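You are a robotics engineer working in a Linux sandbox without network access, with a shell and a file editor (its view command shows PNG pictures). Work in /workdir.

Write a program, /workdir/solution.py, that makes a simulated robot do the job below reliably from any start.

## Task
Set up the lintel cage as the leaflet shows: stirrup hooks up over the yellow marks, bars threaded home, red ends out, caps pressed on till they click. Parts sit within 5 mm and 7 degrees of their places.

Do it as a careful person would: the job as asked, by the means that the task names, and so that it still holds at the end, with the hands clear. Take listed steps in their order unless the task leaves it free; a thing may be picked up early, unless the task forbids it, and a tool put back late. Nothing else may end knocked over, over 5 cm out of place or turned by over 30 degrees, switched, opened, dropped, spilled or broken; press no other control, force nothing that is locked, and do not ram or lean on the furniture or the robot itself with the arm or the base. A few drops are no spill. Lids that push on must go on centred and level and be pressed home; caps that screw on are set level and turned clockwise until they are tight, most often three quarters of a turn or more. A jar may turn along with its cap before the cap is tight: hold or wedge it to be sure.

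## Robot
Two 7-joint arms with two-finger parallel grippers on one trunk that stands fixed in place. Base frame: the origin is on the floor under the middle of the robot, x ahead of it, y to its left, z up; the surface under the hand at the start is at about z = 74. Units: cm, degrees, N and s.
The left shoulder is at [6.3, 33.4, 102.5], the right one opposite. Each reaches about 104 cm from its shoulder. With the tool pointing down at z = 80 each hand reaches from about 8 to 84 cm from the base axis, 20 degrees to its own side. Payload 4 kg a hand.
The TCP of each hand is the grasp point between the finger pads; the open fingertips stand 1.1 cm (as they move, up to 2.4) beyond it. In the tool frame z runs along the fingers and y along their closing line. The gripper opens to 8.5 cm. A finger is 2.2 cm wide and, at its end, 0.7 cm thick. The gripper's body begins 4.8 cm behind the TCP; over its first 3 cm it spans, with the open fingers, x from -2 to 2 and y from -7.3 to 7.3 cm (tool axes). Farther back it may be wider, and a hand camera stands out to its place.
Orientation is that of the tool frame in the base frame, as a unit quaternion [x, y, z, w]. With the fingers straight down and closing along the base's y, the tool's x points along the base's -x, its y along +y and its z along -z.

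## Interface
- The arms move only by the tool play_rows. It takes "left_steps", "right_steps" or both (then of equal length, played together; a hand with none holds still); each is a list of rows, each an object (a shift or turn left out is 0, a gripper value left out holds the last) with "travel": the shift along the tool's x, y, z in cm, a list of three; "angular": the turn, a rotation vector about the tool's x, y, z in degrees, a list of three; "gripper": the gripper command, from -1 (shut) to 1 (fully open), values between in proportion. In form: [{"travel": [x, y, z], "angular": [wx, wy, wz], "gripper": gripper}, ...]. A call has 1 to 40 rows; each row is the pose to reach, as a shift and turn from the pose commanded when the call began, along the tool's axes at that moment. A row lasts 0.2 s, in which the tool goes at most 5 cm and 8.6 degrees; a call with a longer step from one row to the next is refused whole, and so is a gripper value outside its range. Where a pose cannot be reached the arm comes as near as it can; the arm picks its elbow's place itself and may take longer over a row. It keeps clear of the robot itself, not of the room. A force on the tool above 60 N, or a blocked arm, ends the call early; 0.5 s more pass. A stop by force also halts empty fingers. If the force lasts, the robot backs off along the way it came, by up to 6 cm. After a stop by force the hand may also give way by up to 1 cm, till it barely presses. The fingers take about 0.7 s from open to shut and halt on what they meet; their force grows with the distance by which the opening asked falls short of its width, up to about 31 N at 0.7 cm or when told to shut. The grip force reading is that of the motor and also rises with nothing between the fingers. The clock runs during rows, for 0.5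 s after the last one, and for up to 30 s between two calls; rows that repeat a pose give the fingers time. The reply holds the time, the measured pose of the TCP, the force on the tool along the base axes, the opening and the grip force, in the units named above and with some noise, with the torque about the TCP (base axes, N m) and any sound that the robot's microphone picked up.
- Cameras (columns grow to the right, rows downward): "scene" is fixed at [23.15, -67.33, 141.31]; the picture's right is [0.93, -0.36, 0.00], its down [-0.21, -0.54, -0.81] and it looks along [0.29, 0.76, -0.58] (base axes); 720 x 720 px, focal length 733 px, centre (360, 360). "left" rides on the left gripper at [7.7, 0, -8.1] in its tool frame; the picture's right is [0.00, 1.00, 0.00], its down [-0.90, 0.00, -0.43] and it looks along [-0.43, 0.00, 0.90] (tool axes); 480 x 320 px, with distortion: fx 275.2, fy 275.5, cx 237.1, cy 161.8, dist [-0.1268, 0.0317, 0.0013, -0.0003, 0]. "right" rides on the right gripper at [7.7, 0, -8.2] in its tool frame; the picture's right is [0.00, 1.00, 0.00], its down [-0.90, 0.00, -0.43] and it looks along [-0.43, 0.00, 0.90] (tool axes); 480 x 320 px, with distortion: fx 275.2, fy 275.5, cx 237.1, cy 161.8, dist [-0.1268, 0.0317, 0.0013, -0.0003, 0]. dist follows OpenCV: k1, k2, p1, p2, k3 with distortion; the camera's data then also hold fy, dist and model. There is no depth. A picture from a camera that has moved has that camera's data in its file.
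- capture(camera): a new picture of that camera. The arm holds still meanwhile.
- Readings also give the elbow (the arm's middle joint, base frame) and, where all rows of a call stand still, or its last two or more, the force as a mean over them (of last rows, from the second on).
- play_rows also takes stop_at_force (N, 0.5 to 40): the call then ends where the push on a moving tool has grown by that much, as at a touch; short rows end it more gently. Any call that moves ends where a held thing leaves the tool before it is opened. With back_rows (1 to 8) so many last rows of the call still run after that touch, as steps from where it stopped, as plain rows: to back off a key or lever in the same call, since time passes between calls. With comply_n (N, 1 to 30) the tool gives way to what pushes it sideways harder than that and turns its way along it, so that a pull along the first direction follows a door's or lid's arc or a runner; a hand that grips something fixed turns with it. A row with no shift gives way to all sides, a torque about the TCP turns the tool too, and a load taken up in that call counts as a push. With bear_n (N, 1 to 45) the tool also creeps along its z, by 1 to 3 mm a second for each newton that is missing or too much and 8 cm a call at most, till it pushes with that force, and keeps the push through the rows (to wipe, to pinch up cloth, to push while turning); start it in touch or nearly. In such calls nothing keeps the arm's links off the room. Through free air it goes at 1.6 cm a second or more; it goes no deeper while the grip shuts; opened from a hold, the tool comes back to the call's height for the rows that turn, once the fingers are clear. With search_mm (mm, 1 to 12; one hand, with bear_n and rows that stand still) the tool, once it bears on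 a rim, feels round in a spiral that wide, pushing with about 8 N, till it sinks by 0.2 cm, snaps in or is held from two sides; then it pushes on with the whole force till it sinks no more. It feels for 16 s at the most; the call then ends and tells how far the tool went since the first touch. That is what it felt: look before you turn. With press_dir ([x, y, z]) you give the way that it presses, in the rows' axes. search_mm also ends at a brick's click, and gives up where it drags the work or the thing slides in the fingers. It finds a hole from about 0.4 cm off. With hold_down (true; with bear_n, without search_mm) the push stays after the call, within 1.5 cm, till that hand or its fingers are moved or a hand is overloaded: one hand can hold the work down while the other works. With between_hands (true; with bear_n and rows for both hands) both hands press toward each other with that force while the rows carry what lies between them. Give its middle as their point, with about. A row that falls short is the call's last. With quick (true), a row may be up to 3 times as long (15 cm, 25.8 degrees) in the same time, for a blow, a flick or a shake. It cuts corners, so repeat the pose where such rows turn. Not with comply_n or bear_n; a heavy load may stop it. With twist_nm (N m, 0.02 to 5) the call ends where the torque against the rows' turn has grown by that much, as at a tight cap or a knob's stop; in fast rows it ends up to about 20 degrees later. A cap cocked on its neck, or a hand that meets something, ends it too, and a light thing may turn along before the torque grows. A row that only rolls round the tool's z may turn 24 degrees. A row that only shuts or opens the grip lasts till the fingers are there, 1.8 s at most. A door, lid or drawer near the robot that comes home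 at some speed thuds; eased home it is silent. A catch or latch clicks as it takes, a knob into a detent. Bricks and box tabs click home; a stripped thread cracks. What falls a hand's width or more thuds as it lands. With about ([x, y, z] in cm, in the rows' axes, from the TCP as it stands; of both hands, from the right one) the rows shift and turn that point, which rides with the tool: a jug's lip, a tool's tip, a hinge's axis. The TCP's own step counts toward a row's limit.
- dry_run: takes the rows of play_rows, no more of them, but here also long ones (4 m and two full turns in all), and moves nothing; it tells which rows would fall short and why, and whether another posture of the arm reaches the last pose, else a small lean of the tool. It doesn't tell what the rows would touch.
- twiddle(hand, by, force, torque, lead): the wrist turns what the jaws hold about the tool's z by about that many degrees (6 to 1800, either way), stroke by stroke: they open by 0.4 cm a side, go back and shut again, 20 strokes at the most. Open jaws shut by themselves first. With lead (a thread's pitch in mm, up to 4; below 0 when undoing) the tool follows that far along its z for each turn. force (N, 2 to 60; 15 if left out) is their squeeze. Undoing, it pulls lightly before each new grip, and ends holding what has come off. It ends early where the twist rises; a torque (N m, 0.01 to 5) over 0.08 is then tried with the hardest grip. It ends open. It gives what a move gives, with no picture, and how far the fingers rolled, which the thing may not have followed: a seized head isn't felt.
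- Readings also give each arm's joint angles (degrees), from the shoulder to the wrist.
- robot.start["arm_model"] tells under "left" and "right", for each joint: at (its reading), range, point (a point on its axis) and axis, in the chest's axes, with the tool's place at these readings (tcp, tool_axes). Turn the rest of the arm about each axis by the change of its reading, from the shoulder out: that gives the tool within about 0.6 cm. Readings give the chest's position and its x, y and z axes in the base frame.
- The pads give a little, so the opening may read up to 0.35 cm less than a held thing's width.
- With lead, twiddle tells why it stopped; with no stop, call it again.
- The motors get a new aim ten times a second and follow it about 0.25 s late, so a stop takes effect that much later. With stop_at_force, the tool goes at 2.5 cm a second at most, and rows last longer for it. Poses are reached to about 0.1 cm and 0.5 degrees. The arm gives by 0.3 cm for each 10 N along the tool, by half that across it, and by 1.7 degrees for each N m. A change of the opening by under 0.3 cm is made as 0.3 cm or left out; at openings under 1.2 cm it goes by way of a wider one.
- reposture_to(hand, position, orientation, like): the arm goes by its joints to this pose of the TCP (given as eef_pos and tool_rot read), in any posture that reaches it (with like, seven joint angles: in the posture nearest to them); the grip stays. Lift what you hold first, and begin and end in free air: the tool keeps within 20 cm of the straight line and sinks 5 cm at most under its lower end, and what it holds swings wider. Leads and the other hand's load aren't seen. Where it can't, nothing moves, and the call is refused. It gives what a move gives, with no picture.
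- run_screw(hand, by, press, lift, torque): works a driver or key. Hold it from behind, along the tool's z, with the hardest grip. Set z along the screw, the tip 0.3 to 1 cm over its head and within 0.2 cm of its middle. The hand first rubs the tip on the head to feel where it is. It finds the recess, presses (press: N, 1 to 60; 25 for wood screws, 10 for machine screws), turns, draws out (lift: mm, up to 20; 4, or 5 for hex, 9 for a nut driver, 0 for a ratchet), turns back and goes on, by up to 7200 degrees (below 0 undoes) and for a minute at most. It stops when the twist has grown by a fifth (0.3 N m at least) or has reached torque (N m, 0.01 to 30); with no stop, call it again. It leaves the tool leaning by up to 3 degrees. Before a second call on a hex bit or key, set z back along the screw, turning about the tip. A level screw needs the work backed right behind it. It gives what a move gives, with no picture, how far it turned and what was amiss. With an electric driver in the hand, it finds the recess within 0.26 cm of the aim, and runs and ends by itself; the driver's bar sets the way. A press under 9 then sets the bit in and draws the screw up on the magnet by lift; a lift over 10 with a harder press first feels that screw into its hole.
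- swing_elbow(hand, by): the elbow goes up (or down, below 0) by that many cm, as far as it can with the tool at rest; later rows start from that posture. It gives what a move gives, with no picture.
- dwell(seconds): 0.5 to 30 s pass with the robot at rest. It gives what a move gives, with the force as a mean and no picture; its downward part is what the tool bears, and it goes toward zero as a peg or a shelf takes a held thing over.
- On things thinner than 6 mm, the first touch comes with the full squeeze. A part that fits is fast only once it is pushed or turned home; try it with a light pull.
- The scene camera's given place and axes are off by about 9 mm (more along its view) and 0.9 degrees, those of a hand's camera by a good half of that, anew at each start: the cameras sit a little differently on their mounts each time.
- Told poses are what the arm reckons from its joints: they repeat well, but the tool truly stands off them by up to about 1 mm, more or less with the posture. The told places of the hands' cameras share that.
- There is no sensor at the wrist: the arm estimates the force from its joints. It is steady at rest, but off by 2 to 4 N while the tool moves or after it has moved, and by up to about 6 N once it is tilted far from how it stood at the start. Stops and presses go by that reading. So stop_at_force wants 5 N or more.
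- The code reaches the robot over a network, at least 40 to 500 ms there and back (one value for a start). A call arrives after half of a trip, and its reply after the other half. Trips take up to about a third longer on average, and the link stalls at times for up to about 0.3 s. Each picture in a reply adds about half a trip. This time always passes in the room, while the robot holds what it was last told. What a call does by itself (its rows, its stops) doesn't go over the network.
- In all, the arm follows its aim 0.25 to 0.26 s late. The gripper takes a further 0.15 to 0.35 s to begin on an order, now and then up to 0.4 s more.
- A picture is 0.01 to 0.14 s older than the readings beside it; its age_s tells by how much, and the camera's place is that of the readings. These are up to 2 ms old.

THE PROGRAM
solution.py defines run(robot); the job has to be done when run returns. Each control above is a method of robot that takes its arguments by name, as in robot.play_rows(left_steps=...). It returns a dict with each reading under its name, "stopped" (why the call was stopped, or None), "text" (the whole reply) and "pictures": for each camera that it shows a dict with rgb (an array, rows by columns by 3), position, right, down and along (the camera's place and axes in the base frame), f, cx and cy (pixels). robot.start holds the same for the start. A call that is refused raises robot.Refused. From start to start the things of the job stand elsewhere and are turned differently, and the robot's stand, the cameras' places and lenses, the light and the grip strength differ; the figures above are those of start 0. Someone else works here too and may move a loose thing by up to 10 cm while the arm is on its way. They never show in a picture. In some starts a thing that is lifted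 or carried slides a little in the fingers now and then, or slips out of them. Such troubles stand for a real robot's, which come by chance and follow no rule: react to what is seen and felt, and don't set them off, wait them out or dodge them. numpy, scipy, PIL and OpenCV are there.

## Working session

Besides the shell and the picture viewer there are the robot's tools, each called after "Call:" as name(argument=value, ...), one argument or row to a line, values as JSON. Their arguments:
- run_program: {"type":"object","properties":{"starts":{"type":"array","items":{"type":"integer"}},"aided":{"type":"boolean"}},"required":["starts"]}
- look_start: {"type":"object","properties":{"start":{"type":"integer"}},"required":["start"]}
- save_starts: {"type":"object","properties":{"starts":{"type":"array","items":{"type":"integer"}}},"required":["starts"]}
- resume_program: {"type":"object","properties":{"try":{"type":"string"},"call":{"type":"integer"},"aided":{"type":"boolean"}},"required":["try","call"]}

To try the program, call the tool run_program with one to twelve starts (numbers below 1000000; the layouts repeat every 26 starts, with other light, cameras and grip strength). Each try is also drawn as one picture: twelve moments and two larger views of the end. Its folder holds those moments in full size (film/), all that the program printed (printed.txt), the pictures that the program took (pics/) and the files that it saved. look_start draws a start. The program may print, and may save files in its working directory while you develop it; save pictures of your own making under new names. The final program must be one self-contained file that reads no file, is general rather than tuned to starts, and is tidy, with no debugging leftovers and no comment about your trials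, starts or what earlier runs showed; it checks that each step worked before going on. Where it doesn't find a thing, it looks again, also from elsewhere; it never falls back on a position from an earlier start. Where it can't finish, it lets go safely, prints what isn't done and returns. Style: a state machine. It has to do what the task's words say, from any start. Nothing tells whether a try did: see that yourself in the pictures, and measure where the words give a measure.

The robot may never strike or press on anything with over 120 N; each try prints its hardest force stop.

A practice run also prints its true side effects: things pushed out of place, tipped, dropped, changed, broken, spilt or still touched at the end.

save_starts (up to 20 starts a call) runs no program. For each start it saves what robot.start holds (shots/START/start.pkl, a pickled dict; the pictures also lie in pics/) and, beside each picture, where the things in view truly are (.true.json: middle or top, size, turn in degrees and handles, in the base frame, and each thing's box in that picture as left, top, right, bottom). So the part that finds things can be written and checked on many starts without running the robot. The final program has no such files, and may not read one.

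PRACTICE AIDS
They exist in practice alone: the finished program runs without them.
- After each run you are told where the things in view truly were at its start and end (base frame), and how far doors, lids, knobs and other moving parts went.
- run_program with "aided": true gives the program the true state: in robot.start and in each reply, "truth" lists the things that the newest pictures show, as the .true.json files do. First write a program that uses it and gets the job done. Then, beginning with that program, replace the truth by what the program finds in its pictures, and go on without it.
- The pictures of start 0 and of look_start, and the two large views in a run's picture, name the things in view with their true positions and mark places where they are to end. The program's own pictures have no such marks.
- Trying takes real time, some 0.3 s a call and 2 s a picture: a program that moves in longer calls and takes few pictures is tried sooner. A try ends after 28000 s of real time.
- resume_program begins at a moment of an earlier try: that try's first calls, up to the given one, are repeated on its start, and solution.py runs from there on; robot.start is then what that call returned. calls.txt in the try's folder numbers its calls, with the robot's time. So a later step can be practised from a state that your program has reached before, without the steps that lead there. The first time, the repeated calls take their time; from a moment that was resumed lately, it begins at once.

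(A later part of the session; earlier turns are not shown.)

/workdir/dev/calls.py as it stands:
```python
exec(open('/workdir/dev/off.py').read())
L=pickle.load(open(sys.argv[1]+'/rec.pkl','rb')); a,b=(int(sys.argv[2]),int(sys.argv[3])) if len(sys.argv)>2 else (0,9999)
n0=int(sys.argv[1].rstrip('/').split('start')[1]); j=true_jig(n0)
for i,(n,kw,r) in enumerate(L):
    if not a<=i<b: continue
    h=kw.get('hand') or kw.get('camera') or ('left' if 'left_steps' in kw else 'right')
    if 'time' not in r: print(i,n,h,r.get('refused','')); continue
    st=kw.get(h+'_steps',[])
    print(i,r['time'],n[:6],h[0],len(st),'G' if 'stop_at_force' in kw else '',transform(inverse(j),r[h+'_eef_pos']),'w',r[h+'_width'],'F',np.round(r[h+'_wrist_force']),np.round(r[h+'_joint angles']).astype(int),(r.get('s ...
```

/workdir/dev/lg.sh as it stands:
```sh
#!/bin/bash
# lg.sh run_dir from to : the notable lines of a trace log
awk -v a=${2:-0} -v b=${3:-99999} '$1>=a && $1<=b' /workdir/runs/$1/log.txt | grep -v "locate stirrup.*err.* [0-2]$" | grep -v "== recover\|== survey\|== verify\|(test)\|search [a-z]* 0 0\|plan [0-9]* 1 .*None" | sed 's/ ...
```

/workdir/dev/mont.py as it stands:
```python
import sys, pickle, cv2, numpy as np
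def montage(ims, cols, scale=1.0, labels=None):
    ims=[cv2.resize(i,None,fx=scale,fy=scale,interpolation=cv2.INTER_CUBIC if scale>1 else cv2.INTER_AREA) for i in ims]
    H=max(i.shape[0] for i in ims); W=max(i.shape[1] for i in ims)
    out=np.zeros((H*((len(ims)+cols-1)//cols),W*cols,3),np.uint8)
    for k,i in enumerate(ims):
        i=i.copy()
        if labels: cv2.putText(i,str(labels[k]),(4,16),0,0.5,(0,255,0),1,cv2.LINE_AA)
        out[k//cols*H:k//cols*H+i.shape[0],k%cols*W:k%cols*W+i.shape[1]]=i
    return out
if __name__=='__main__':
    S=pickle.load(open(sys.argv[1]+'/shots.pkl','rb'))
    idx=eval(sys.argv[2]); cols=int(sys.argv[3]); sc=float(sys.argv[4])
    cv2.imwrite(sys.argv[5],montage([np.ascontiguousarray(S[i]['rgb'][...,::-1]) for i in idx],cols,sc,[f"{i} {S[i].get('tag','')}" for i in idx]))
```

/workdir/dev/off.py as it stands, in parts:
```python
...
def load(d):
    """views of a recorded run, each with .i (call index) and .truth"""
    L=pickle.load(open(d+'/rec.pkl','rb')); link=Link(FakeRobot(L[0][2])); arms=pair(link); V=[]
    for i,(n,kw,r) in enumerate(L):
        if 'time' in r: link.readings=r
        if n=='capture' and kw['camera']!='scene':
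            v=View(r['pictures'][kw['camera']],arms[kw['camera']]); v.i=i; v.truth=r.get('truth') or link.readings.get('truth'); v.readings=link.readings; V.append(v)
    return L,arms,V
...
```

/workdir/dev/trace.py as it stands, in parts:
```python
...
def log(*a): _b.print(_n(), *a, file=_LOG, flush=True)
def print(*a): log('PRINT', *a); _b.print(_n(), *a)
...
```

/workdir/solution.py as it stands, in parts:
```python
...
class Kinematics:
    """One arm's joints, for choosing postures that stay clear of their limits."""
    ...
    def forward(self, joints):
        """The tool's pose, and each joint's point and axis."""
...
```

```bash
cd /workdir; dev/lg.sh 025_start3 312 1002 | grep -v "locate cap.* \[ *8\.[0-9]* -[0-9.]* -[01].* 90$" | grep -v "locate bar.* -3[56]\.[0-9]* -1\.[345].* 90$" | grep -v "search\|stopped in row.*the force on the tool change" | cut -c1-130
```

```text
312 == press_cap lower far cap
315 DROPPED cap [ -4.39 -36.39 3.44 -0.1 0.05 -0.18]
330 locate bar [0.82] [-17.58 -35.89 -1.25 0.19 -0.6 -0.02] err [-0.07 0.02 0.14] 90
330 locate bar [0.8] [-21.39 -35.93 -1.19 0.11 -0.72 -0.06] err [0.01 0.01 0.2 ] 90
330 locate cap [0.76] [ -2.51 -32.47 -1.28 53.09 71.81 87.94] err [-0.28 -0.24 0.31] 180
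330 plan 73 7 cpu 1.9 [2.9 0.53 4.05] [-0. 2.43 1.33] [-0.51 0.32 -0.8 ]
330 == pick lower far cap
332 locate cap [1.0] [ -2.45 -32.36 -1.44 53.04 71.73 88.02] err [-0.23 -0.13 0.15] 180
335 == lift lower far cap
340 load [0.93] 1 change [-0.02 -0.1 0.05 8.4 0.81 -0.78] err [-0.01 -0.06 -0. ] 173
340 == set_down lower far cap
343 let go [ 0.02 -33.95 -1.48 69.36 55.07 60.6 ] F [-2.6 -0.31 3.1 ] err [-0.07 -0.13 0.01] 173
364 locate bar [0.84] [-17.58 -35.94 -1.19 0.42 -0.67 0. ] err [-0.08 -0.03 0.21] 90
364 locate bar [0.73] [-21.43 -35.93 -1.26 0.33 -0.87 0.05] err [-0.02 0. 0.13] 90
364 locate cap [0.77] [ 0.14 -34.28 -1.37 43.64 -95.84 -122.14] err [-0.15 -0.36 0.22] 180
364 plan 73 7 cpu 0.5 [2.6 0.86 6. ] [-0. 0.18 1.23] [-0.13 -0.47 -0.87]
364 == pick lower far cap
367 locate cap [1.0] [ 0.18 -34.28 -1.39 43.69 -95.88 -122.14] err [-0.11 -0.36 0.21] 180
370 == lift lower far cap
381 load [1.0] 1 change [ 0.04 -0.13 -0.12 -3.77 -0.32 0.33] err [-0.08 -0.44 0.07] 180
381 == lay_down lower far cap
391 load [0.8] 5 change [ 0.01 -0.14 0.17 9.2 0.38 -0.51] err [ 0.06 -0.02 -0.18] 109
400 load [0.8] 1 change [-0. -0.04 -0. 0.02 0.79 -0.98] err [ 0.1 -0.14 -0.19] 100
402 PRINT lay_down: out of the right arm's reach
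402 == set_down lower far cap
406 let go [ 0. -44.07 -1.4 20.28 0.88 -0.4 ] F [-0.4 -0.8 1.7] err [ 0.06 -0.05 -0.22] 121
425 locate bar [0.85] [-17.55 -35.89 -1.21 0.14 -0.89 0.01] err [-0.05 0.02 0.18] 90
425 locate bar [0.8] [-21.4 -35.85 -1.22 -0.14 -1.09 0.16] err [0.01 0.08 0.17] 90
425 locate cap [0.79] [ -0.17 -46.65 -1.29 40.46 85.9 110.55] err [-0.23 -0.33 0.3 ] 180
425 plan 73 7 cpu 0.6 [2.9 0.23 4.05] [-0. 2.43 1.33] [-0.29 -0.43 -0.85]
425 == pick lower far cap
427 locate cap [0.86] [ -0.03 -46.51 -1.79 40.82 86.36 110.37] err [-0.08 -0.19 -0.2 ] 180
430 == lift lower far cap
442 load [0.9] 1 change [-0.03 0.09 0.12 13.4 0.98 -0.99] err [-0.07 -0.13 -0.06] 180
442 == set_down lower far cap
445 let go [ -0.07 -44.08 -1.6 27.27 109.43 111.82] F [-0.5 -0.9 1.9] err [-0.01 -0.16 -0.12] 178
465 locate bar [0.83] [-17.55 -35.89 -1.24 0. -1.06 -0.03] err [-0.05 0.02 0.15] 90
465 locate bar [0.77] [-21.4 -35.86 -1.23 -0.11 -1.2 0.12] err [0. 0.08 0.16] 90
465 locate cap [0.86] [ -0.08 -43.98 -1.3 16.16 -118.38 -119.46] err [-0.02 -0.16 0.29] 180
465 plan 73 7 cpu 0.5 [2.6 0.02 5.4 ] [-0. 0.18 1.23] [ 0.18 -0.68 -0.71]
465 == pick lower far cap
468 locate cap [1.0] [ -0.04 -43.97 -1.4 16.12 -118.33 -119.48] err [ 0.02 -0.15 0.19] 180
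471 == lift lower far cap
480 load [1.0] 1 change [ 0.03 -0.25 0.1 1.29 0.33 -0.35] err [-0.07 -0.09 0.04] 180
480 == lay_down lower far cap
487 load [0.98] 1 change [ 0.03 -0.04 0.04 0.72 -0.47 0.58] err [0.03 0.05 0.03] 89
489 let go [ -0. -33.99 -1.58 -0.02 0.14 90.19] F [0.9 0.51 2.6 ] err [0.01 0.13 0.01] 89
509 locate bar [0.82] [-17.53 -36.01 -1.08 0.15 -1.05 -0. ] err [-0.03 -0.09 0.31] 90
509 locate bar [0.76] [-21.36 -36. -1.17 -0.12 -1.34 0.12] err [ 0.04 -0.06 0.22] 90
509 locate cap [0.86] [ 0.05 -33.49 -1.49 -0.5 -0.54 90.2 ] err [-0.03 -0.07 0.1 ] 90
509 == pick lower far cap
514 == press_cap lower far cap
521 load [0.84] 1 change [-0.04 -0. -0.06 2.26 0.02 0.13] err [-0.08 -0.17 -0.03] 91
525 ! snap F [ -4.9 -23. 0.8]
526 let go [ 2.97 -21.62 1.38 -0.85 0.98 -0.41] F [-0.48 -2.9 -1.6 ] err [-0.05 -0.12 -0.03] 90
532 locate cap [0.93] [ 3.04 -21.7 1.32 0.14 -0.07 -0.72] err [-0.07 -0.2 0.02] 90
532 == pick lower near cap
537 == press_cap lower near cap
543 load [0.89] 1 change [-0.04 0.1 0.03 0.08 -0.01 0.1 ] err [-0.08 -0.1 -0.03] 90
546 DROPPED cap [ -3.06 -23.86 1.3 0.54 -0.22 -0.06]
566 locate bar [0.83] [-17.58 -35.94 -1.27 0.55 -1.05 0.09] err [-0.08 -0.03 0.12] 90
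566 locate bar [0.79] [-21.41 -35.98 -1.28 0.09 -1.45 0.04] err [-0.01 -0.05 0.11] 90
566 locate cap [0.89] [ 0.02 -33.5 -1.53 -2.87 2.81 90.13] err [-0.06 -0.08 0.07] 90
566 locate cap [0.92] [ -3.01 -22.45 -1.84 -20.69 1.4 -1.05] err [-0.04 -0.12 0.06] 70
566 == pick lower near cap
568 locate cap [0.95] [ -3.06 -22.43 -1.9 -20.36 1.42 -0.97] err [-0.08 -0.1 -0.01] 70
571 == press_cap lower near cap
578 load [0.58] 11 change [-0. 0.57 -0.48 -1.87 -0.04 0.06] err [-0.02 0.83 0.4 ] 32
581 load [0.99] 10 change [ -0.04 -0.94 -0.48 -54.14 0.28 0.2 ] err [ 0.01 -0.12 -0.06] 34
586 ! stopped in row 2 (right hand): the force on the tool passed None F [-3.5 4.4 -1.4]
586 PRINT press_cap: stopped in row 2 (right hand): the force on the tool passed its limit at 72 N (the readings are from after th
586 == set_down lower near cap
590 let go [ -0.1 -43.96 -1.35 -55.86 0.01 0.58] F [-1.3 0.79 0.6 ] err [-0.04 -0.14 -0.06] 33
607 locate bar [0.83] [-17.54 -35.87 -1.19 0.17 -1.27 -0.03] err [-0.03 0.04 0.21] 90
607 locate bar [0.82] [-21.39 -35.85 -1.22 -0.16 -1.62 0.13] err [0.02 0.08 0.17] 90
607 locate cap [0.92] [ 0.06 -33.51 -1.5 -4.3 3.73 89.91] err [-0.02 -0.09 0.1 ] 90
607 locate cap [0.85] [ 0.78 -48.99 -1.34 27.37 108.76 114.1 ] err [-0.09 -0.17 0.24] 180
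607 plan 73 6 cpu 0.2 [2.6 0. 6. ] [-0. 0.46 0.87] [-0.18 -0.42 -0.89]
607 == pick lower near cap
609 locate cap [0.98] [ 0.89 -48.96 -1.56 27.68 109.3 113.82] err [ 0.03 -0.14 0.02] 180
612 == lift lower near cap
621 load [0.86] 1 change [-0.03 -0.15 -0.08 4.96 -0.52 0.91] err [ 0.03 -0.11 -0.08] 179
621 == set_down lower near cap
626 let go [ -0.03 -43.91 -1.55 29.99 -115.26 -105.36] F [ 0.41 -2.3 4.8 ] err [ 0.03 0.01 -0.06] 178
642 locate bar [0.85] [-17.56 -35.9 -1.21 0.17 -1.39 -0.07] err [-0.05 0.01 0.18] 90
642 locate bar [0.77] [-21.41 -35.91 -1.28 -0.08 -1.75 0.15] err [-0.01 0.03 0.11] 90
642 locate cap [0.91] [ 0.06 -33.52 -1.48 -4.17 3.88 90.09] err [-0.02 -0.1 0.11] 90
642 locate cap [0.87] [ -0.03 -44.05 -1.46 74.4 -52.62 -56.53] err [ 0.03 -0.13 0.12] 180
642 plan 73 6 cpu 0.4 [2.6 0.73 6. ] [-0. 0.46 0.87] [ 0.43 0.1 -0.9 ]
642 == pick lower near cap
646 locate cap [1.0] [ -0.1 -43.95 -1.55 74.69 -53.02 -56.21] err [-0.04 -0.03 0.04] 180
649 == lift lower near cap
654 load [0.87] 1 change [-0.04 -0.13 -0.11 4.1 -0.31 0.56] err [ 0.05 0.04 -0.05] 180
654 == set_down lower near cap
659 let go [ 0.03 -43.98 -1.56 63.65 -83.75 -77.58] F [-0.48 -3.2 2.1 ] err [ 0.09 0.04 -0.07] 177
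675 locate bar [0.86] [-17.56 -35.9 -1.23 0.08 -1.49 -0.03] err [-0.06 0.02 0.16] 90
675 locate bar [0.79] [-21.4 -35.88 -1.24 -0.2 -1.85 0.11] err [0. 0.06 0.15] 90
675 locate cap [0.94] [ 0.05 -33.51 -1.5 -6.34 7.13 90.28] err [-0.04 -0.09 0.09] 90
675 locate cap [0.9] [ -0.01 -44.12 -1.39 44.04 -96.59 -99.08] err [-0.05 -0.1 0.2 ] 180
675 plan 73 6 cpu 0.4 [2.6 0.1 5.4] [-0. 0.46 0.87] [ 0.38 -0.28 -0.88]
675 == pick lower near cap
677 locate cap [1.0] [ 0.03 -44.03 -1.56 44.52 -96.84 -99.11] err [-0.01 -0.01 0.03] 180
680 == lift lower near cap
687 load [0.94] 1 change [-0.02 -0.13 0.05 2.61 -0.18 0.35] err [-0.04 -0.02 0.01] 180
687 == lay_down lower near cap
702 load [0.96] 1 change [-0.04 -0.06 -0.04 1.62 -0.01 -0.02] err [ 0.01 -0.09 -0.01] 88
704 let go [ 8.48 -52.37 -1.02 0.12 0.07 0.12] F [-1.19 -1.11 3. ] err [-0. -0.09 -0.04] 87
706 PRINT lay_down: out of the right arm's reach
707 PRINT recover: out of the right arm's reach
728 locate bar [0.84] [-17.48 -35.99 -1.05 0.78 -1.31 -0.26] err [ 0.03 -0.07 0.34] 90
728 locate bar [0.75] [-21.3 -35.97 -1.08 0.94 -1.58 -0.33] err [ 0.11 -0.04 0.31] 90
728 locate cap [0.95] [ 0.05 -33.51 -1.56 -7.21 5.89 89.3 ] err [-0.03 -0.09 0.03] 90
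728 == pick lower near cap
735 == press_cap lower near cap
742 load [0.88] 1 change [-0.05 0.11 -0.02 3.01 0. 0.03] err [-0.08 -0.12 0.02] 92
745 load [0.87] 1 change [ 0.03 -0. -0. -0.24 0.01 -0.1 ] err [-0.13 -0.1 0.03] 89
750 ! snap F [ -1.6 -30.2 -0.7]
751 let go [ -3.26 -21.53 1.42 -0.26 0.5 -1.06] F [ 2.72 -3.49 -2.5 ] err [0.02 0.01 0.01] 90
757 locate cap [0.96] [ -3.22 -21.66 1.3 0.02 -0.08 0.65] err [-0.13 -0.12 -0. ] 90
757 == pick upper far bar
759 locate bar [0.95] [-17.65 -36.04 -1.19 -0.74 -1.31 0.06] err [-0.14 -0.13 0.2 ] 90
762 == thread_bar upper far bar
765 DROPPED bar [ -7.86 -40.98 5.33 -0.44 0.34 -0.02]
782 locate bar [0.86] [-21.4 -36.11 -1.23 0.04 -1.18 0.06] err [ 0. -0.17 0.16] 90
782 locate bar [0.87] [-15.25 -37.13 -1.28 0.17 -0.1 0.05] err [-0.05 0.08 0.11] 90
782 locate cap [0.88] [ 0.06 -33.51 -1.52 -5.59 4.99 89.82] err [-0.03 -0.09 0.07] 90
782 == pick upper far bar
785 locate bar [0.78] [-21.47 -36.09 -1.28 0.66 -1.18 0.14] err [-0.07 -0.16 0.11] 90
787 PRINT pick: something is in the way of the bar
791 PRINT survey: the right hand fell short by 3.2 cm
804 locate bar [0.82] [-15.25 -37.15 -1.34 0.2 -0.17 0.13] err [-0.05 0.05 0.05] 90
804 locate bar [0.83] [-21.39 -35.96 -1.29 0.11 -0.11 0.02] err [ 0.01 -0.02 0.1 ] 90
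804 locate cap [0.79] [ 0.01 -33.53 -1.48 -7.92 4.93 89.57] err [-0.07 -0.11 0.11] 90
804 == pick upper far bar
807 locate bar [0.9] [-15.33 -37.16 -1.43 -0.22 -0.17 0.2 ] err [-0.13 0.04 -0.04] 90
810 == thread_bar upper far bar
816 load [0.75] 1 change [-0.02 -0.36 0.06 -0.23 0.01 0.09] err [-0.07 -0.22 -0.05] 90
820 let go [ 3.12 -15.99 9.65 0.34 0.33 0.15] F [-1.09 -1.01 -3.6 ] err [-0.07 -0.29 0.05] 90
822 == pick upper far bar
824 locate bar [0.74] [ 3.08 -15.89 9.63 0.38 0.01 -0.06] err [-0.01 -0.19 0.13] 90
827 == thread_bar upper far bar
829 let go [ 3.24 -2.78 9.79 0.56 0.16 0.02] F [-0.89 -2.61 -0.8 ] err [ 0.02 -0.18 0.19] 90
833 locate bar [0.68] [ 3.07 -2.62 9.63 0.44 0.02 0.12] err [-0.05 -0.03 0.14] 90
833 == pick upper near bar
838 == thread_bar upper near bar
843 load [0.8] 1 change [-0.05 -0.36 -0.01 -0.35 0.03 0.17] err [-0.14 -0.21 0.01] 90
846 DROPPED bar [ -3.14 -36.16 9.58 0.32 0.26 -0.38]
865 locate bar [0.74] [ -3.02 -38.23 0.8 10.76 -0.28 -0.76] err [-0.03 0. 0.09] 101
865 locate cap [0.84] [ 0.02 -33.51 -1.54 -6.41 5.9 89.39] err [-0.06 -0.09 0.05] 90
865 == pick upper near bar
868 locate bar [0.78] [ -3.07 -38.23 0.78 10.3 -0.31 -0.39] err [-0.08 0. 0.07] 101
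871 == thread_bar upper near bar
877 load [0.8] 1 change [-0.03 -0.3 -0.07 0.48 0.02 0.06] err [-0.14 -0.33 -0.03] 90
881 let go [ -3.12 -16.01 9.57 0.04 0.04 -0.04] F [-1.2 0.09 -2.9 ] err [-0. -0.28 -0.03] 90
883 == pick upper near bar
885 locate bar [0.74] [ -3.25 -15.9 9.54 -0.07 0.01 0.02] err [-0.14 -0.17 0.04] 90
888 == thread_bar upper near bar
890 let go [-3.07 -2.84 9.61 0.31 -0.09 0.03] F [ 0.12 -3.8 -1.2 ] err [ 0.01 -0.21 0.12] 90
894 locate bar [0.75] [-3.19 -2.66 9.57 0.23 0.03 0.11] err [-0.1 -0.03 0.07] 90
894 == pick upper far cap
896 PRINT pick: the cap is no longer where it was
917 locate cap [0.91] [ 0.01 -33.49 -1.55 -2.23 2.62 89.5 ] err [-0.07 -0.07 0.04] 90
917 == pick upper far cap
922 == press_cap upper far cap
928 load [0.87] 1 change [-0.06 0.07 -0.08 -0.09 0.02 0.21] err [-0.02 -0.04 -0.08] 91
930 ! thud F [-1.2 -0.2 0. ]
931 DROPPED cap [ 3.12 -24.78 9.64 -0.03 0.22 0.07]
951 locate cap [0.13] [ 0.01 -33.49 -1.55 -2.23 2.62 89.5 ] err [-2.77 -0.38 0.04] 180
951 locate cap [0.94] [ -2.87 -37.56 -1.77 -19.31 -9.98 38.64] err [-0.08 -0.12 0.12] 70
951 locate cap [0.81] [ 2.68 -33.27 -1.35 20.42 -113.74 -119.73] err [-0.1 -0.17 0.24] 180
951 == pick upper far cap
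953 locate cap [0.93] [ -2.84 -37.56 -1.85 -18.95 -9.82 38.79] err [-0.04 -0.13 0.04] 70
956 == press_cap upper far cap
962 load [0.89] 1 change [-0.07 0.01 -0.15 1.83 0.02 0.1 ] err [-0.1 -0.06 -0.02] 91
966 ! snap F [ -3.6 -21.5 -0.6]
967 let go [ 2.93 -21.58 9.62 -0.46 0.43 -0.24] F [ 0.92 -2.9 -2.6 ] err [-0.09 -0.08 -0.09] 90
973 locate cap [0.98] [ 3.03 -21.6 9.52 -0.04 -0.43 0.1 ] err [-0.09 -0.1 0.01] 90
973 plan 73 10 cpu 1.1 [2.6 1.87 4.05] [-0. 2.08 0.98] [ 0.63 -0.28 -0.72]
973 == pick upper near cap
978 locate cap [0.97] [ 2.71 -33.23 -1.41 20.38 -113.73 -119.73] err [-0.07 -0.12 0.18] 180
981 == lift upper near cap
983 DROPPED cap [ 2.73 -33.19 7.53 56.38 -85.68 -90.84]
1001 locate cap [0.94] [ -0.43 -24.92 -1.78 -14.82 20.75 -120.08] err [-0.07 -0.1 0.11] 70
1001 plan 73 10 cpu 0.2 None
1001 plan 73 10 cpu 0.2 None
1001 plan 73 0 cpu 0.2 None
1001 PRINT choose: there is no way to take hold of a cap
```

```bash
cd /workdir; python dev/calls.py runs/025_start3 582 588; python dev/calls.py runs/025_start3 783 793;  python dev/calls.py runs/025_start3 703 708; python - <<'E'
import pickle,glob
for d,ii in (('3',(402,706)),('7',(232,628)),('12',(882,))):
    L=pickle.load(open(f'runs/025_start{d}/rec.pkl','rb'))
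    for i in ii: print(d,i,[l for l in L[i][2]['text'].split('\n') if 'reach' in l])
E
dev/lg.sh 025_start7 158 219 | grep -v "locate cap.* 90$" | grep -v "locate bar.* -3[56]\.[0-9]* -1\.[2345].* 90$"| cut -c1-130
```

```text
582 1221.3 play_r r 5  [ -3.1  -27.26  11.91] w 3.8 F [-3.  2. -3.] [  5  37  -6  94 -38  50 -75]  
583 1223.7 play_r r 8  [ -3.05 -27.38  11.87] w 3.8 F [-1.  3. -0.] [-28  69 -30  96 -64  66 -27]  
584 1225.3 play_r r 4  [ -3.   -26.37   3.89] w 3.8 F [ 0. 15. 50.] [-24  74 -26  94 -64  60 -23]  
585 1226.6 dwell r 0  [ -3.03 -26.37   3.88] w 3.8 F [ 0. 14. 49.] [-24  74 -26  94 -63  60 -23]  
586 1227.8 play_r r 3  [ -2.82 -26.49   3.88] w 3.8 F [-4.  4. -1.] [-24  73 -26  94 -64  60 -24] stopped in row 2 (right hand): the force on the to 
587 1229.4 play_r r 4  [ -2.96 -26.41  10.58] w 3.8 F [-1.  2. -2.] [-25  65 -28  97 -64  61 -28]  
783 1689.9 play_r r 24  [-22.19 -40.87  11.64] w 8.52 F [-0.  0. -1.] [ -7  13 -19 128  -8  38  21]  
784 1693.8 play_r r 16  [-21.47 -43.45   4.11] w 8.52 F [-1.  1. -2.] [-19  31  -4 132 -50  36 -29]  
785 capture right 
786 1695.9 play_r r 1  [-21.45 -43.44   4.12] w 3.2 F [-1.  1. -2.] [-19  31  -4 132 -50  36 -29]  
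787 1699.0 play_r r 12 G [-21.54 -40.9    0.22] w 3.2 F [-1.  0. -1.] [-19  39 -11 134 -62  27 -19]  
788 1700.4 play_r r 3  [-21.5  -42.82   2.96] w 3.2 F [-2.  1. -2.] [-19  34  -6 133 -54  34 -26]  
789 1703.5 play_r r 10  [-25.64 -51.06  20.42] w 3.2 F [-1.  2. -2.] [  -4    2   23  123  -24   66 -115]  
790 1704.7 play_r r 1  [-25.84 -51.43  22.03] w 3.2 F [-1.  0. -2.] [  -4    1   23  121  -22   69 -117]  
791 1706.0 dwell r 0  [-25.85 -51.42  22.01] w 3.2 F [-1.  0. -2.] [  -4    1   23  121  -22   69 -117]  
792 1707.4 play_r r 2  [-26.17 -52.11  25.21] w 3.2 F [ 0.  1. -2.] [  -5   -2   23  116  -20   76 -119]  
703 1520.0 play_r r 1  [  8.41 -51.69   4.17] w 3.8 F [ 2. -0.  2.] [  11   80  -37   51   86  109 -139]  
704 1522.8 play_r r 10 G [  8.44 -51.69  -0.22] w 3.8 F [-1. -1.  3.] [  11   85  -40   49   90  109 -140]  
705 1524.2 play_r r 1  [  8.44 -51.71  -0.32] w 6.04 F [-1. -1.  2.] [  11   85  -40   49   90  109 -140]  
706 1526.2 play_r r 3  [  8.41 -48.67   1.18] w 6.04 F [ 2. -4.  1.] [  12   88  -53   44  101  117 -138]  
707 1527.2 play_r r 3  [  8.42 -48.69   1.18] w 6.04 F [ 2. -4.  1.] [  12   88  -53   44  101  117 -138]  
3 402 ['right hand out of reach, approached as far as the arm can: row 3 (row 3: the arm would meet the other arm; short by 0.6 cm and 0.0 degrees)']
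3 706 ['right hand out of reach, approached as far as the arm can: row 3 (row 3: the arm would meet the other arm; short by 1.7 cm and 0.0 degrees)']
7 232 ['right hand out of reach, approached as far as the arm can: row 1 (row 1: joint 4 at its end (1 is at the shoulder); short by 0.9 cm and 0.0 degrees)']
7 628 ['left hand out of reach, approached as far as the arm can: row 3 (row 3: the arm would meet the other arm; short by 1.3 cm and 4.0 degrees)']
12 882 ['right hand out of reach, approached as far as the arm can: row 2 (row 2: joint 4 at its end (1 is at the shoulder); short by 1.7 cm and 0.0 degrees)']
158 load [0.76] 1 change [ 0.01 0.35 0.12 0.57 0.01 -0.27] err [-0.07 0.45 -0.29] 90
161 DROPPED bar [ 3.09 -30.02 1.26 -0.12 0.21 0.25]
183 locate bar [0.83] [-13.63 -35.83 -1.62 -0.13 -0.35 0.03] err [-0.15 0.23 -0.29] 90
183 locate bar [0.69] [-21.48 -35.82 -1.63 -0.36 -0.29 0.09] err [-0.18 0.26 -0.29] 90
183 search bar 1 1 views 6
183 locate bar [0.83] [ 3.19 -32. -0.6 6.81 0.05 -0.07] err [-0.01 0.06 -0.17] 97
183 plan 325 1 cpu 0.0 [2.25 0.1 2.6 ] [-0. -0. 1.2] [-0.01 0.12 -0.99]
183 == pick lower far bar
185 locate bar [0.64] [ 3.14 -32. -0.62 6.55 0.04 0.13] err [-0.05 0.06 -0.19] 97
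188 == lift lower far bar
189 ! stopped in row 10 (right hand): the force on the tool change None F [ 1.2 1.1 -4.6]
189 PRINT lift: the bar is caught on something
189 == lay_down lower far bar
190 ! stopped in row 6 (right hand): the held thing left the tool; None F [-1.2 0.4 7.1]
190 PRINT lay_down: stopped in row 6 (right hand): the held thing left the tool
209 locate bar [0.82] [-17.63 -35.81 -1.63 -0.24 -0.44 -0.1 ] err [-0.15 0.2 -0.3 ] 90
209 locate bar [0.88] [-13.67 -35.78 -1.67 -0.13 -0.42 -0.04] err [-0.19 0.28 -0.34] 90
209 locate bar [0.79] [-21.52 -35.76 -1.61 -0.47 -0.32 -0.03] err [-0.22 0.32 -0.27] 90
209 search bar 1 1 views 6
209 locate bar [0.81] [ 3.11 -32.13 -0.61 6.29 -0.06 -0.45] err [ 0.03 0.12 -0.29] 96
209 plan 325 1 cpu 0.1 [2.25 0.1 2.6 ] [-0. 0. 1.2] [-0.01 0.11 -0.99]
209 == pick lower far bar
213 locate bar [0.5] [ 3.05 -32.13 -0.63 6.33 -0.06 -0.45] err [-0.03 0.12 -0.3 ] 96
216 == lift lower far bar
217 ! stopped in row 10 (right hand): the force on the tool change None F [ 0.1 -0.7 -5.8]
217 PRINT lift: the bar is caught on something
217 == lay_down lower far bar
218 ! stopped in row 6 (right hand): the arm was blocked; the comm None F [ 3.1 0.6 -2.8]
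218 PRINT lay_down: stopped in row 6 (right hand): the arm was blocked
218 == lay_down lower far bar
219 ! stopped in row 6 (right hand): the arm was blocked; the comm None F [ 4.2 0.4 -5.5]
219 PRINT lay_down: stopped in row 6 (right hand): the arm was blocked
219 == lay_down lower far bar
```

```bash
cd /workdir; (dev/lg.sh 025_start12 405 545; dev/lg.sh 025_start12 752 908) | grep -v "locate cap.* \[ *8\.[0-9]* -[0-9.]* -[01].* 90$" | grep -v "locate bar.* -3[56]\.[0-9]* -1\..* 90$" | grep -v "search\|blocked\|== set_down" | cut -c1-130; python dev/calls.py runs/025_start12 451 460;python dev/calls.py runs/025_start12 812 823
```

```text
406 load [0.86] 1 change [-0.01 -0.05 0.06 1.78 -0.01 0.08] err [-0.01 -0.07 0. ] 90
409 DROPPED cap [ -3.17 -23.83 1.33 0.16 0.1 0.12]
429 locate cap [0.88] [ -0.15 -33.49 -1.55 -1.35 -0.57 92.37] err [-0.04 0.09 0.07] 90
429 locate cap [0.9] [ -3.41 -22.41 -1.8 -20.36 1.32 -0.03] err [-0.09 -0.02 0.12] 70
429 == pick lower near cap
433 locate cap [0.93] [ -3.36 -22.41 -1.9 -20.07 1.34 0. ] err [-0.03 -0.02 0.02] 70
436 == press_cap lower near cap
443 load [0.57] 11 change [ 0.02 0.5 -0.53 4.77 -0. -0.01] err [0.05 0.89 0.52] 31
446 load [0.53] 11 change [ 0.04 0.43 -0.26 -7.14 -0.23 -0.03] err [0.14 1.35 0.21] 26
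449 load [0.53] 11 change [-0.03 -0.15 0. 1.19 0.04 0.33] err [0.1 1.14 0.26] 33
457 let go [ -2.95 -21.21 0.7 -3.86 -0.61 0.1 ] F [-1.98 -3.27 0. ] err [0.04 1.86 0.21] 27
459 PRINT press_cap: the cap has not clicked
476 locate cap [0.92] [ -0.13 -33.48 -1.55 -1.64 0.65 92.09] err [-0.02 0.09 0.06] 90
476 locate cap [0.91] [ -3.14 -21.38 -1.78 -21.8 3.43 3.98] err [-0.08 -0. 0.14] 70
476 == pick lower near cap
478 locate cap [0.95] [ -3.1 -21.38 -1.89 -21.44 3.49 4.06] err [-0.04 -0. 0.03] 70
481 == press_cap lower near cap
488 load [0.59] 11 change [ 0.01 0.68 -0.62 11.48 -0.06 0.15] err [-0.03 1.19 0.58] 19
491 load [0.53] 11 change [ 0. 0.44 -0.31 -2.62 -0. 0.01] err [0.03 1.79 0.04] 7
499 let go [ -2.81 -21.19 1.2 -7.89 -1.68 1. ] F [ 0.97 -1.77 -1.6 ] err [-0.01 1.98 -0.18] 7
501 PRINT press_cap: the cap has not clicked
522 locate cap [0.89] [ -0.11 -33.48 -1.51 -4.06 2.78 92.16] err [-0. 0.09 0.1 ] 90
522 locate cap [0.85] [ -3.17 -26.4 -1.33 89.18 15.39 17.37] err [ 0.01 -0.02 0.29] 180
522 plan 73 6 cpu 1.5 [2.9 0.23 4.05] [-0. 2.43 1.33] [-0.35 0.61 -0.71]
522 == pick lower near cap
524 locate cap [1.0] [ -3.18 -26.43 -1.7 88.88 15.81 16.9 ] err [-0. -0.04 -0.09] 180
527 == lift lower near cap
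532 load [0.95] 1 change [ 0. 0.08 0.09 -0.35 0.85 -0.93] err [ 0.05 -0.07 -0.11] 180
532 == lay_down lower near cap
541 load [0.84] 1 change [-0.01 -0.01 -0.14 -3.69 -1.05 0.94] err [ 0.01 0.03 -0.05] 91
545 load [0.88] 1 change [-0.01 -0.08 -0.16 5.97 0.35 -0.3 ] err [ 0.1 0.09 -0.23] 94
754 load [0.96] 1 change [-0.01 -0.32 0.16 2.45 -0.26 0.32] err [-0.13 0.1 -0.04] 180
754 == lay_down upper far cap
756 DROPPED cap [ 3.6 -36.61 6.56 68.52 -79. -97.3 ]
811 locate cap [0.79] [ 4.7 -23.38 -1.06 -0.01 -108.69 -139.02] err [-0.21 0. 0.36] 162
811 == pick upper far cap
815 PRINT pick: something is in the way of the cap
822 PRINT survey: the right hand fell short by 9.7 cm
838 locate cap [0.79] [ 4.67 -23.26 -1.2 -0.56 -116.17 -133.35] err [-0.25 0.12 0.21] 162
838 plan 73 9 cpu 0.9 None
838 == pick upper far cap
843 == press_cap upper far cap
849 load [0.87] 1 change [-0.01 0.03 -0.05 -0.08 -0.01 0.04] err [-0.01 -0.08 -0.08] 89
853 ! snap F [ -3.7 -23.2 2.9]
854 let go [ 2.95 -21.58 9.54 -1.12 0.66 -0.43] F [ 2.82 -3.2 -0.4 ] err [ 0. -0.03 -0.14] 90
860 locate cap [0.98] [ 3.03 -21.63 9.51 -0.24 -0.24 0.37] err [-0.12 -0.08 0.02] 90
860 plan 73 10 cpu 1.0 [2.6 2.23 6. ] [-0. 0.18 1.23] [-0.22 0.77 -0.6 ]
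860 == pick upper near cap
863 locate cap [0.94] [ 4.64 -23.24 -1.26 -0.58 -116.2 -133.36] err [-0.28 0.14 0.16] 162
866 == lift upper near cap
867 ! stopped in row 5 (right hand): the force on the tool changed None F [ 1.3 -2.3 -3.5]
867 PRINT lift: the cap is caught on something
867 == lay_down upper near cap
871 DROPPED cap [ 3.75 -23.57 10.02 97.19 17.48 14.11]
871 == lay_down upper near cap
872 == lay_down upper near cap
873 == lay_down upper near cap
880 ! stopped in row 2 (right hand): the held thing left the tool; None F [ 0.9 -0.3 2.1]
880 PRINT set_down: stopped in row 2 (right hand): the held thing left the tool
882 PRINT recover: out of the right arm's reach
898 locate cap [0.79] [ 3.03 -24.26 -1.1 32.99 66.99 120.39] err [-0.41 -0.23 0.32] 168
898 plan 73 10 cpu 0.8 [2.9 1.58 4.05] [-0. 2.43 1.33] [ 0.23 0.92 -0.33]
898 == pick upper near cap
902 locate cap [0.82] [ 3.02 -24.32 -1.26 33.05 67.21 120.26] err [-0.43 -0.28 0.15] 168
905 == lift upper near cap
906 ! stopped in row 7 (right hand): the force on the tool changed None F [-0.5 -7.4 -4.8]
906 PRINT lift: the cap is caught on something
906 == lay_down upper near cap
907 ! stopped in row 4 (right hand): the held thing left the tool; None F [ 0.7 -1.1 1.9]
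907 PRINT lay_down: stopped in row 4 (right hand): the held thing left the tool
451 853.5 play_r r 12 G [ -3.08 -24.56   2.93] w 3.73 F [-0. -8. -0.] [ 23  55   3  73 -44  47 -85]  
452 855.8 play_r r 8  [ -2.99 -24.27   2.74] w 3.73 F [ -3. -16.  -0.] [ 24  56   4  72 -43  48 -86]  
453 858.0 play_r r 8  [ -2.99 -24.26   2.75] w 3.73 F [ -5. -23.   1.] [ 24  56   4  72 -43  48 -86]  
454 860.2 play_r r 8  [ -3.02 -24.25   2.77] w 3.73 F [ -3. -28.  -1.] [ 25  55   5  73 -43  47 -87]  
455 862.5 play_r r 8  [ -3.03 -24.2    2.76] w 3.73 F [ -5. -36.   1.] [ 25  55   5  72 -42  48 -88]  
456 865.2 play_r r 8  [ -3.09 -23.56   2.66] w 3.73 F [-1. -2. -1.] [ 27  55   6  71 -41  48 -89] stopped in row 8 (right hand): the arm was blocked 
457 867.5 play_r r 8  [ -3.04 -23.55   2.66] w 3.73 F [-2. -3.  0.] [ 27  56   6  71 -41  48 -90]  
458 868.7 play_r r 1  [ -3.04 -23.54   2.67] w 4.67 F [-1. -1. -1.] [ 27  56   6  71 -41  48 -90]  
459 870.0 play_r r 3  [ -3.11 -25.83   7.02] w 4.67 F [-0. -0.  1.] [ 26  51   7  72 -40  52 -90]  
812 1562.7 play_r r 12  [  8.62 -32.57   4.87] w 8.51 F [-0. -1. -0.] [ 20  67  24  40 -49  75 -88]  
813 capture right 
814 1564.2 play_r r 1  [  8.58 -32.63   4.8 ] w 6.05 F [-1. -1. -1.] [ 20  67  24  42 -49  74 -88]  
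815 1567.1 play_r r 11 G [  8.58 -31.28   1.14] w 6.05 F [-1. -1.  1.] [ 21  70  23  41 -49  71 -88]  
816 1568.1 play_r r 2  [  8.47 -32.36   2.38] w 6.05 F [ 0.  0. -1.] [ 20  68  23  43 -49  71 -87]  
817 play_rows right row 6 steps farther than a row can; nothing moved
818 play_rows right row 7 steps farther than a row can; nothing moved
819 play_rows right row 8 steps farther than a row can; nothing moved
820 1574.4 play_r r 24  [ -5.34 -25.86  14.09] w 6.05 F [ 1. -0.  1.] [64 43 28 82 16 41 18]  
821 1575.6 play_r r 3  [ -7.06 -22.66  15.99] w 6.05 F [ 1. -0.  1.] [66 44 27 77 16 47 16]  
822 1576.8 dwell r 0  [ -7.07 -22.63  16.03] w 6.05 F [1. 0. 1.] [66 44 27 77 16 47 16]  
```

```bash
cd /workdir; cat > /tmp/s.py <<'E'
def run(robot):
    for c in ('scene','left','right'): robot.capture(camera=c)
    print(robot.start['right_eef_pos'],robot.start['right_tool_rot'],robot.start['right_elbow'],robot.start['right_wrist_force'],robot.start['right_torque'])
E
cp /tmp/s.py solution.py
cat > dev/q3.py <<'E'
exec(open('/workdir/dev/off.py').read())
import glob
def links(K,q):
    pose,P,_=K.forward(np.array(q)); return np.concatenate([np.linspace(a,b,10) for a,b in ((P[1],P[3]),(P[3],P[5]),(P[5],P[6]))])
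for d in sum((sorted(glob.glob(f'/workdir/runs/{p}*')) for p in sys.argv[1:]),[]):
    L=pickle.load(open(d+'/rec.pkl','rb')); K={s:Kinematics(L[0][2],s) for s in('left','right')}; out=[]; met=[]
    for i,(n,k,r) in enumerate(L):
        if 'time' not in r: continue
        a,b=(links(K[s],r[s+'_joint angles']) for s in K); D=round(float(np.linalg.norm(a[:,None]-b,axis=2).min()),1); out.append((D,i))
        if 'meet the other' in r['text']: met.append((D,i))
    print(d[-11:],sorted(out)[:40:5],'met',met[:4])
E
cat dev/off.py | head -20; python dev/q3.py 023 025
```

```text
# offline helpers: loads src/*.py into this namespace
import glob, pickle, json, time, sys, os
sys.path.insert(0,'/workdir/dev')
from mont import montage
for _f in sorted(glob.glob('/workdir/src/*.py')): exec(compile(open(_f).read(),_f,'exec'))
np.set_printoptions(suppress=True, precision=2, linewidth=190)
REF = np.array([[40.0,30.7],[40,25.7],[40,20.7],[40,15.7],[39.9,10.7],[35.9,-18.1],[39.8,-18.1],[43.8,-18.2],[47.9,-18.2],[65.9,-11.2],[65.9,-19],[65.8,-26.8],[65.8,-34.6]])
def layout(n):
    th={}
    for c in ['scene','left','right']:
        for t in json.load(open(f'/workdir/shots/{n%26}/pics/000_{c}.true.json'))['things']: th[(t['name'],tuple(t['centre']))]=t
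    return [t for nm in ['lintel stirrup','red-ended bar','mushroom cap'] for k,t in th.items() if k[0]==nm]
def true_jig(n):
    P=np.array([t['centre'][:2] for t in layout(n)]); a=REF-REF.mean(0); b=P-P.mean(0)
    th=np.degrees(np.arctan2((a[:,0]*b[:,1]-a[:,1]*b[:,0]).sum(),(a*b).sum()))
    return make_pose(np.r_[P.mean(0)+turn(th*Z)[:2,:2]@([57.48,17.72]-REF.mean(0)),77.5],turn((th-.17)*Z))
TRACE=lambda *a:None
def diff(a,b):
    d=inverse(a)@b; return np.r_[place(d),turn_vector(axes(d))]
class FakeRobot:
/023_start1 [(21.5, 83), (22.0, 104), (22.5, 118), (22.9, 121), (23.1, 135), (23.2, 333), (23.6, 125), (23.7, 352)] met []
023_start10 [(21.2, 207), (21.4, 198), (22.1, 95), (22.4, 354), (22.6, 210), (22.8, 353), (23.1, 127), (23.4, 128)] met []
023_start19 [(21.7, 84), (22.5, 347), (22.8, 105), (23.0, 122), (23.2, 140), (23.4, 226), (23.8, 270), (24.3, 106)] met []
023_start22 [(10.3, 643), (10.8, 541), (15.5, 441), (16.2, 440), (18.0, 477), (19.6, 581), (20.1, 475), (20.8, 539)] met [(10.8, 540), (10.8, 541)]
023_start23 [(19.5, 235), (21.2, 164), (21.5, 343), (21.7, 82), (21.8, 345), (22.1, 174), (22.7, 97), (22.8, 99)] met []
/023_start5 [(21.1, 91), (22.3, 354), (22.9, 144), (23.1, 87), (23.4, 94), (23.6, 129), (24.1, 253), (24.2, 111)] met []
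025_start11 [(11.1, 217), (14.7, 219), (17.5, 223), (21.6, 90), (22.1, 110), (22.7, 148), (23.0, 130), (23.5, 96)] met [(11.5, 202), (11.6, 203), (11.1, 217)]
025_start12 [(11.2, 623), (13.0, 640), (14.2, 196), (16.2, 639), (18.8, 197), (21.2, 539), (22.1, 86), (22.6, 101)] met []
/025_start2 [(11.3, 443), (11.6, 447), (11.6, 453), (11.6, 458), (11.6, 463), (11.6, 468), (11.6, 473), (15.1, 222)] met [(11.4, 442), (11.3, 443), (11.4, 444), (11.4, 445)]
/025_start3 [(5.4, 437), (6.6, 393), (7.6, 398), (8.5, 685), (10.0, 691), (12.4, 692), (13.6, 446), (14.2, 406)] met [(15.0, 384), (6.6, 393), (7.6, 394), (7.6, 395)]
/025_start6 [(16.8, 245), (17.7, 255), (21.5, 87), (21.9, 274), (22.6, 105), (22.9, 117), (23.1, 269), (23.4, 124)] met []
/025_start7 [(11.4, 624), (16.7, 744), (20.9, 735), (21.4, 92), (21.6, 636), (22.0, 116), (22.3, 646), (22.5, 530)] met [(11.4, 624), (11.4, 625), (13.7, 628)]
```

Call:
resume_program(
  try="025_start3",
  call=585,
  aided=true,
)

```text
start 3: the program ran to its end; ended at 1260 s after 3 calls; force stops 1, the hardest at 86 N; side effects: none; picture: runs/026_start3/film.png
truly, at the start (base frame, cm): lintel stirrup middle [40.0, 30.7, 80.3], turned -90.0 degrees; lintel stirrup middle [40.0, 25.7, 80.3], turned -90.0 degrees; lintel stirrup middle [40.0, 20.7, 80.3], turned -90.0 degrees; lintel stirrup middle [40.0, 15.7, 80.3], turned -90.0 degrees; lintel stirrup middle [39.9, 10.7, 80.3], turned -90.0 degrees; red-ended bar middle [35.9, -18.1, 76.1], turned 180.0 degrees; red-ended bar middle [39.8, -18.1, 76.1], turned 0.0 degrees; red-ended bar middle [43.8, -18.2, 76.1], turned 0.0 degrees; red-ended bar middle [47.9, -18.2, 76.1], turned 180.0 degrees; mushroom cap middle [65.9, -11.2, 76.4], turned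 176.0 degrees; mushroom cap middle [65.9, -19.0, 76.4], turned 176.0 degrees; mushroom cap middle [65.8, -26.8, 76.4], turned 176.0 degrees; mushroom cap middle [65.8, -34.6, 76.4], turned 176.0 degrees
truly, at the end (base frame, cm): lintel stirrup middle [57.6, 28.7, 83.0], turned -90.0 degrees; lintel stirrup middle [57.4, 23.1, 83.0], turned 90.0 degrees; lintel stirrup middle [57.5, 17.7, 83.0], turned -90.0 degrees; lintel stirrup middle [57.4, 12.2, 83.0], turned 90.0 degrees; lintel stirrup middle [57.5, 6.9, 83.0], turned -90.0 degrees; red-ended bar middle [35.9, -18.1, 76.1], turned 180.0 degrees; red-ended bar middle [39.8, -18.1, 76.1], turned 0.0 degrees; red-ended bar middle [54.3, 15.1, 78.8], turned 0.0 degrees; red-ended bar middle [60.6, 15.1, 78.8], turned 180.0 degrees; mushroom cap middle [65.9, -11.2, 76.4], turned 176.0 degrees; mushroom cap middle [57.4, -26.4, 75.6], turned -149.0 degrees; mushroom cap middle [60.5, -3.8, 78.8], turned 179.0 degrees; mushroom cap middle [47.9, -10.8, 75.6], turned 70.0 degrees; leaflet middle [90.1, -2.9, 87.3], turned -89.0 degrees
[61.32, -10.69, 103.2] [0.944, 0.292, -0.013, 0.152] [33.81, -19.81, 131.2] [0.4, -2.2, 0.4] [0.47, -0.1, 0.14]
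```

```bash
cd /workdir; python - <<'E'
import glob,re,numpy as np
for d in sorted(glob.glob('runs/0[01]*')+glob.glob('runs/023*')):
    try: T=open(d+'/log.txt').read()
    except: continue
    if 'DROPPED' in T: continue
    st=''
    for l in T.split('\n'):
        w=l.split()
        if len(w)<2: continue
        if w[1]=='==': st=' '.join(w[2:6])
        if w[1]=='load' or (w[1]=='locate' and 'verify' in st) or (w[1]=='let'):
            A=[np.array(x.replace(',',' ').split(),float) for x in re.findall(r'\[([-\d\s.,e]*)\]',l)]
            if w[1]=='load' and (np.abs(A[1][:3]).max()>.55 or np.abs(A[1][3:]).max()>4) or w[1]=='let' and len(A)>2 and np.abs(A[2][:2]).max()>.45: print(d[5:],st,re.sub(' +',' ',l)[:120])
E
```

```text
014_start5 seat_stirrup stirrup 4 t 89 load [0.83] change [ 0.81 -0.05 -0.12 -0.22 -4.87 -0.48] err [-0.21 0.04 -0.05] 5
014_start5 seat_stirrup stirrup 3 t 110 load [0.81] change [ 0.56 -0.1 0.03 -0.63 -4.27 1.45] err [-0.22 -0.08 0.05] 5
014_start5 lay_down lower far cap 250 load [0.82] change [-0.07 -0.06 0.15 -4.15 -0.05 -0.02] err [-0.12 0.15 -0.08] 83
015_start17 press_cap lower far cap 255 load [0.54, 0.7, 0.63, 0.71, 0.65, 0.72, 0.63, 0.7, 0.59] change [ 0.09 -0.09 -0.05 8.41 0.03 -0.13] err [-0.04 0.19
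015_start17 thread_bar upper far bar 319 let go [ 3.03 -15.65 9.54 0.17 -0. 0.25] F [ 1.2 -0.95 -1.7 ] err [ 0.05 0.52 -0.09] 90
015_start17 finish upper far bar 358 let go [ 3.12 -5.47 9.5 0.23 -0.16 -0.06] F [ 0.59 0.74 -0.2 ] err [0.03 0.54 0.07] 89
015_start24 seat_stirrup stirrup 4 t 88 load [0.74, 0.72, 0.73, 0.73, 0.74, 0.56, 0.38, 0.44, 0.29] change [ 0.47 -0.07 -0.03 -0.78 -4.81 0.93] err [ 0.04 0.
015_start24 press_cap upper far cap 340 load [0.84] change [-0.09 -0.09 0.1 -6.21 -0.02 -0. ] err [-0.18 0.02 -0.07] 84
015_start3 press_cap lower far cap 220 load [0.82] change [-0.04 -0.02 -0.07 5.3 -0.05 0.18] err [-0.09 -0.01 0.03] 87
015_start3 press_cap lower near cap 252 load [0.87] change [-0.04 0.15 -0.12 -4.08 -0.04 0.05] err [-0.07 0.11 0.01] 80
015_start3 press_cap upper far cap 337 load [0.86] change [-0.04 -0.17 -0.1 -4.2 -0.02 -0.14] err [-0.07 -0.14 0.01] 80
015_start3 press_cap upper near cap 360 load [0.87] change [-0.03 -0.01 -0.22 -8.67 -0.07 -0.01] err [-0.03 0.03 -0.08] 82
015_start3 press_cap upper near cap 366 load [0.81] change [ 0.02 0.03 0. 4.22 -0.01 -0.12] err [-0.09 -0.07 -0.03] 87
015_start3 press_cap upper near cap 373 load [0.89] change [-0.02 0.05 -0.14 -5.67 -0.07 -0.04] err [-0.11 -0.04 -0.19] 86
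015_start3 press_cap upper near cap 376 load [0.75, 0.73, 0.78] change [ 0. 0.03 0.06 4.24 -0.05 0.08] err [-0.02 0.03 -0.11] 92
015_start5 seat_stirrup stirrup 2 t 131 load [0.76] change [ 0.8 -0.18 -0.32 -1.54 -5.97 1. ] err [-0.05 0.09 -0.07] 6
015_start5 press_cap lower far cap 280 load [0.81] change [-0.06 0.05 -0.03 7.08 0. 0.21] err [-0.09 0.31 -0.07] 90
015_start5 press_cap upper far cap 380 load [0.74, 0.75, 0.75, 0.72, 0.76] change [-0.07 0.02 0. 7.53 0.06 0.07] err [-0.14 0.22 -0.01] 90
017_start0 thread_bar upper near bar 334 load [0.66, 0.67, 0.67, 0.2, 0.29, 0.22, 0.31, 0.14, 0.19] change [ 0.18 -0.04 -0.64 -2.43 -0.01 -0.57] err [ 0.22 0
017_start10 thread_bar upper far bar 292 load [0.53, 0.27, 0.55, 0.26, 0.2, 0.21, 0.24, 0.21, 0.22] change [ 0.07 -0.13 -0.62 -2.38 0.01 -0.25] err [ 0.1 -0.
017_start14 thread_bar lower far bar 165 let go [ 3.09 -15.48 1.41 0.14 -0.08 0.12] F [-0.91 -4.28 2.1 ] err [-0.02 0.51 0.08] 91
017_start14 thread_bar upper near bar 340 load [0.8] change [-0.04 -0.64 0.06 -0.52 0. 0.16] err [-0.06 -0.27 0.01] 90
017_start14 lay_down upper near cap 380 load [0.79] change [-0.04 -0.25 0.11 4.54 0. 0.06] err [-0.02 -0.11 0.03] 91
017_start17 thread_bar lower near bar 215 load [0.77] change [ 0.17 0.59 -0.2 0.33 -0.01 -0.43] err [ 0.08 0.39 -0.24] 90
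017_start2 seat_stirrup stirrup 2 t 126 load [0.85] change [ 0.4 -0.08 -0.22 -0.87 -4.53 -1.21] err [ 0.12 0.25 -0.21] 5
017_start2 lay_down upper near cap 363 load [0.71] change [ 0.02 -0.07 0.13 4.92 -0. 0.16] err [-0.03 0.06 -0.06] 89
017_start6 thread_bar lower near bar 215 load [0.68, 0.69, 0.45, 0.38, 0.49, 0.3, 0.4, 0.25, 0.29] change [ 0.03 0.56 -0.14 0.35 -0. -0.1 ] err [-0.09 0.58 -
017_start6 thread_bar lower near bar 218 let go [-3.21 -2.18 1.38 0.2 0.08 0.32] F [-1.38 -5.36 -2.4 ] err [-0.08 0.54 -0.04] 90
017_start6 thread_bar upper near bar 330 load [0.69, 0.71] change [-0.1 0.71 -0.16 0.37 0. 0.3 ] err [-0.16 0.57 -0.05] 90
023_start19 thread_bar upper far bar 280 let go [ 3.13 -2.26 9.79 0.9 0.06 -0.13] F [-0.31 -4.11 -2.8 ] err [-0.04 0.49 0.23] 90
023_start22 lift upper near cap 377 load [0.92] 1 change [ 0.04 0.11 0.05 4.42 -0.04 1.09] err [-0.04 0.04 0.11] 180
023_start22 lift upper near cap 407 load [0.98] 1 change [ 0.03 -0.08 0.21 16.21 -0.01 1.01] err [-0.08 0.05 0.21] 180
023_start22 lift upper near cap 470 load [0.97] 1 change [ 0.02 0.3 0.26 8.04 -0.04 -0.07] err [-0.04 0.08 0.22] 180
023_start22 lift upper near cap 578 load [0.95] 1 change [ 0.02 0.17 0.06 4.02 0.01 -0.02] err [-0.1 0.03 0.15] 180
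023_start22 lift upper near cap 609 load [0.93] 1 change [ 0.04 -0.04 0.25 14.27 -0.03 0.82] err [-0.1 -0. 0.08] 180
023_start22 lift upper near cap 642 load [0.75] 1 change [ 0.02 -0.04 0.18 8.87 -0.04 0.59] err [-0.16 -0.07 0.25] 179
023_start22 lift upper near cap 674 load [0.96] 1 change [ 0.01 -0.07 0.19 12.28 0.02 0.18] err [-0.11 -0.01 0.07] 180
023_start5 seat_stirrup stirrup 5 t 75 load [0.72] 1 change [ 0.6 -0.02 -0.2 0.03 -7.53 0.71] err [-0.23 -0.05 -0.01] 8
```

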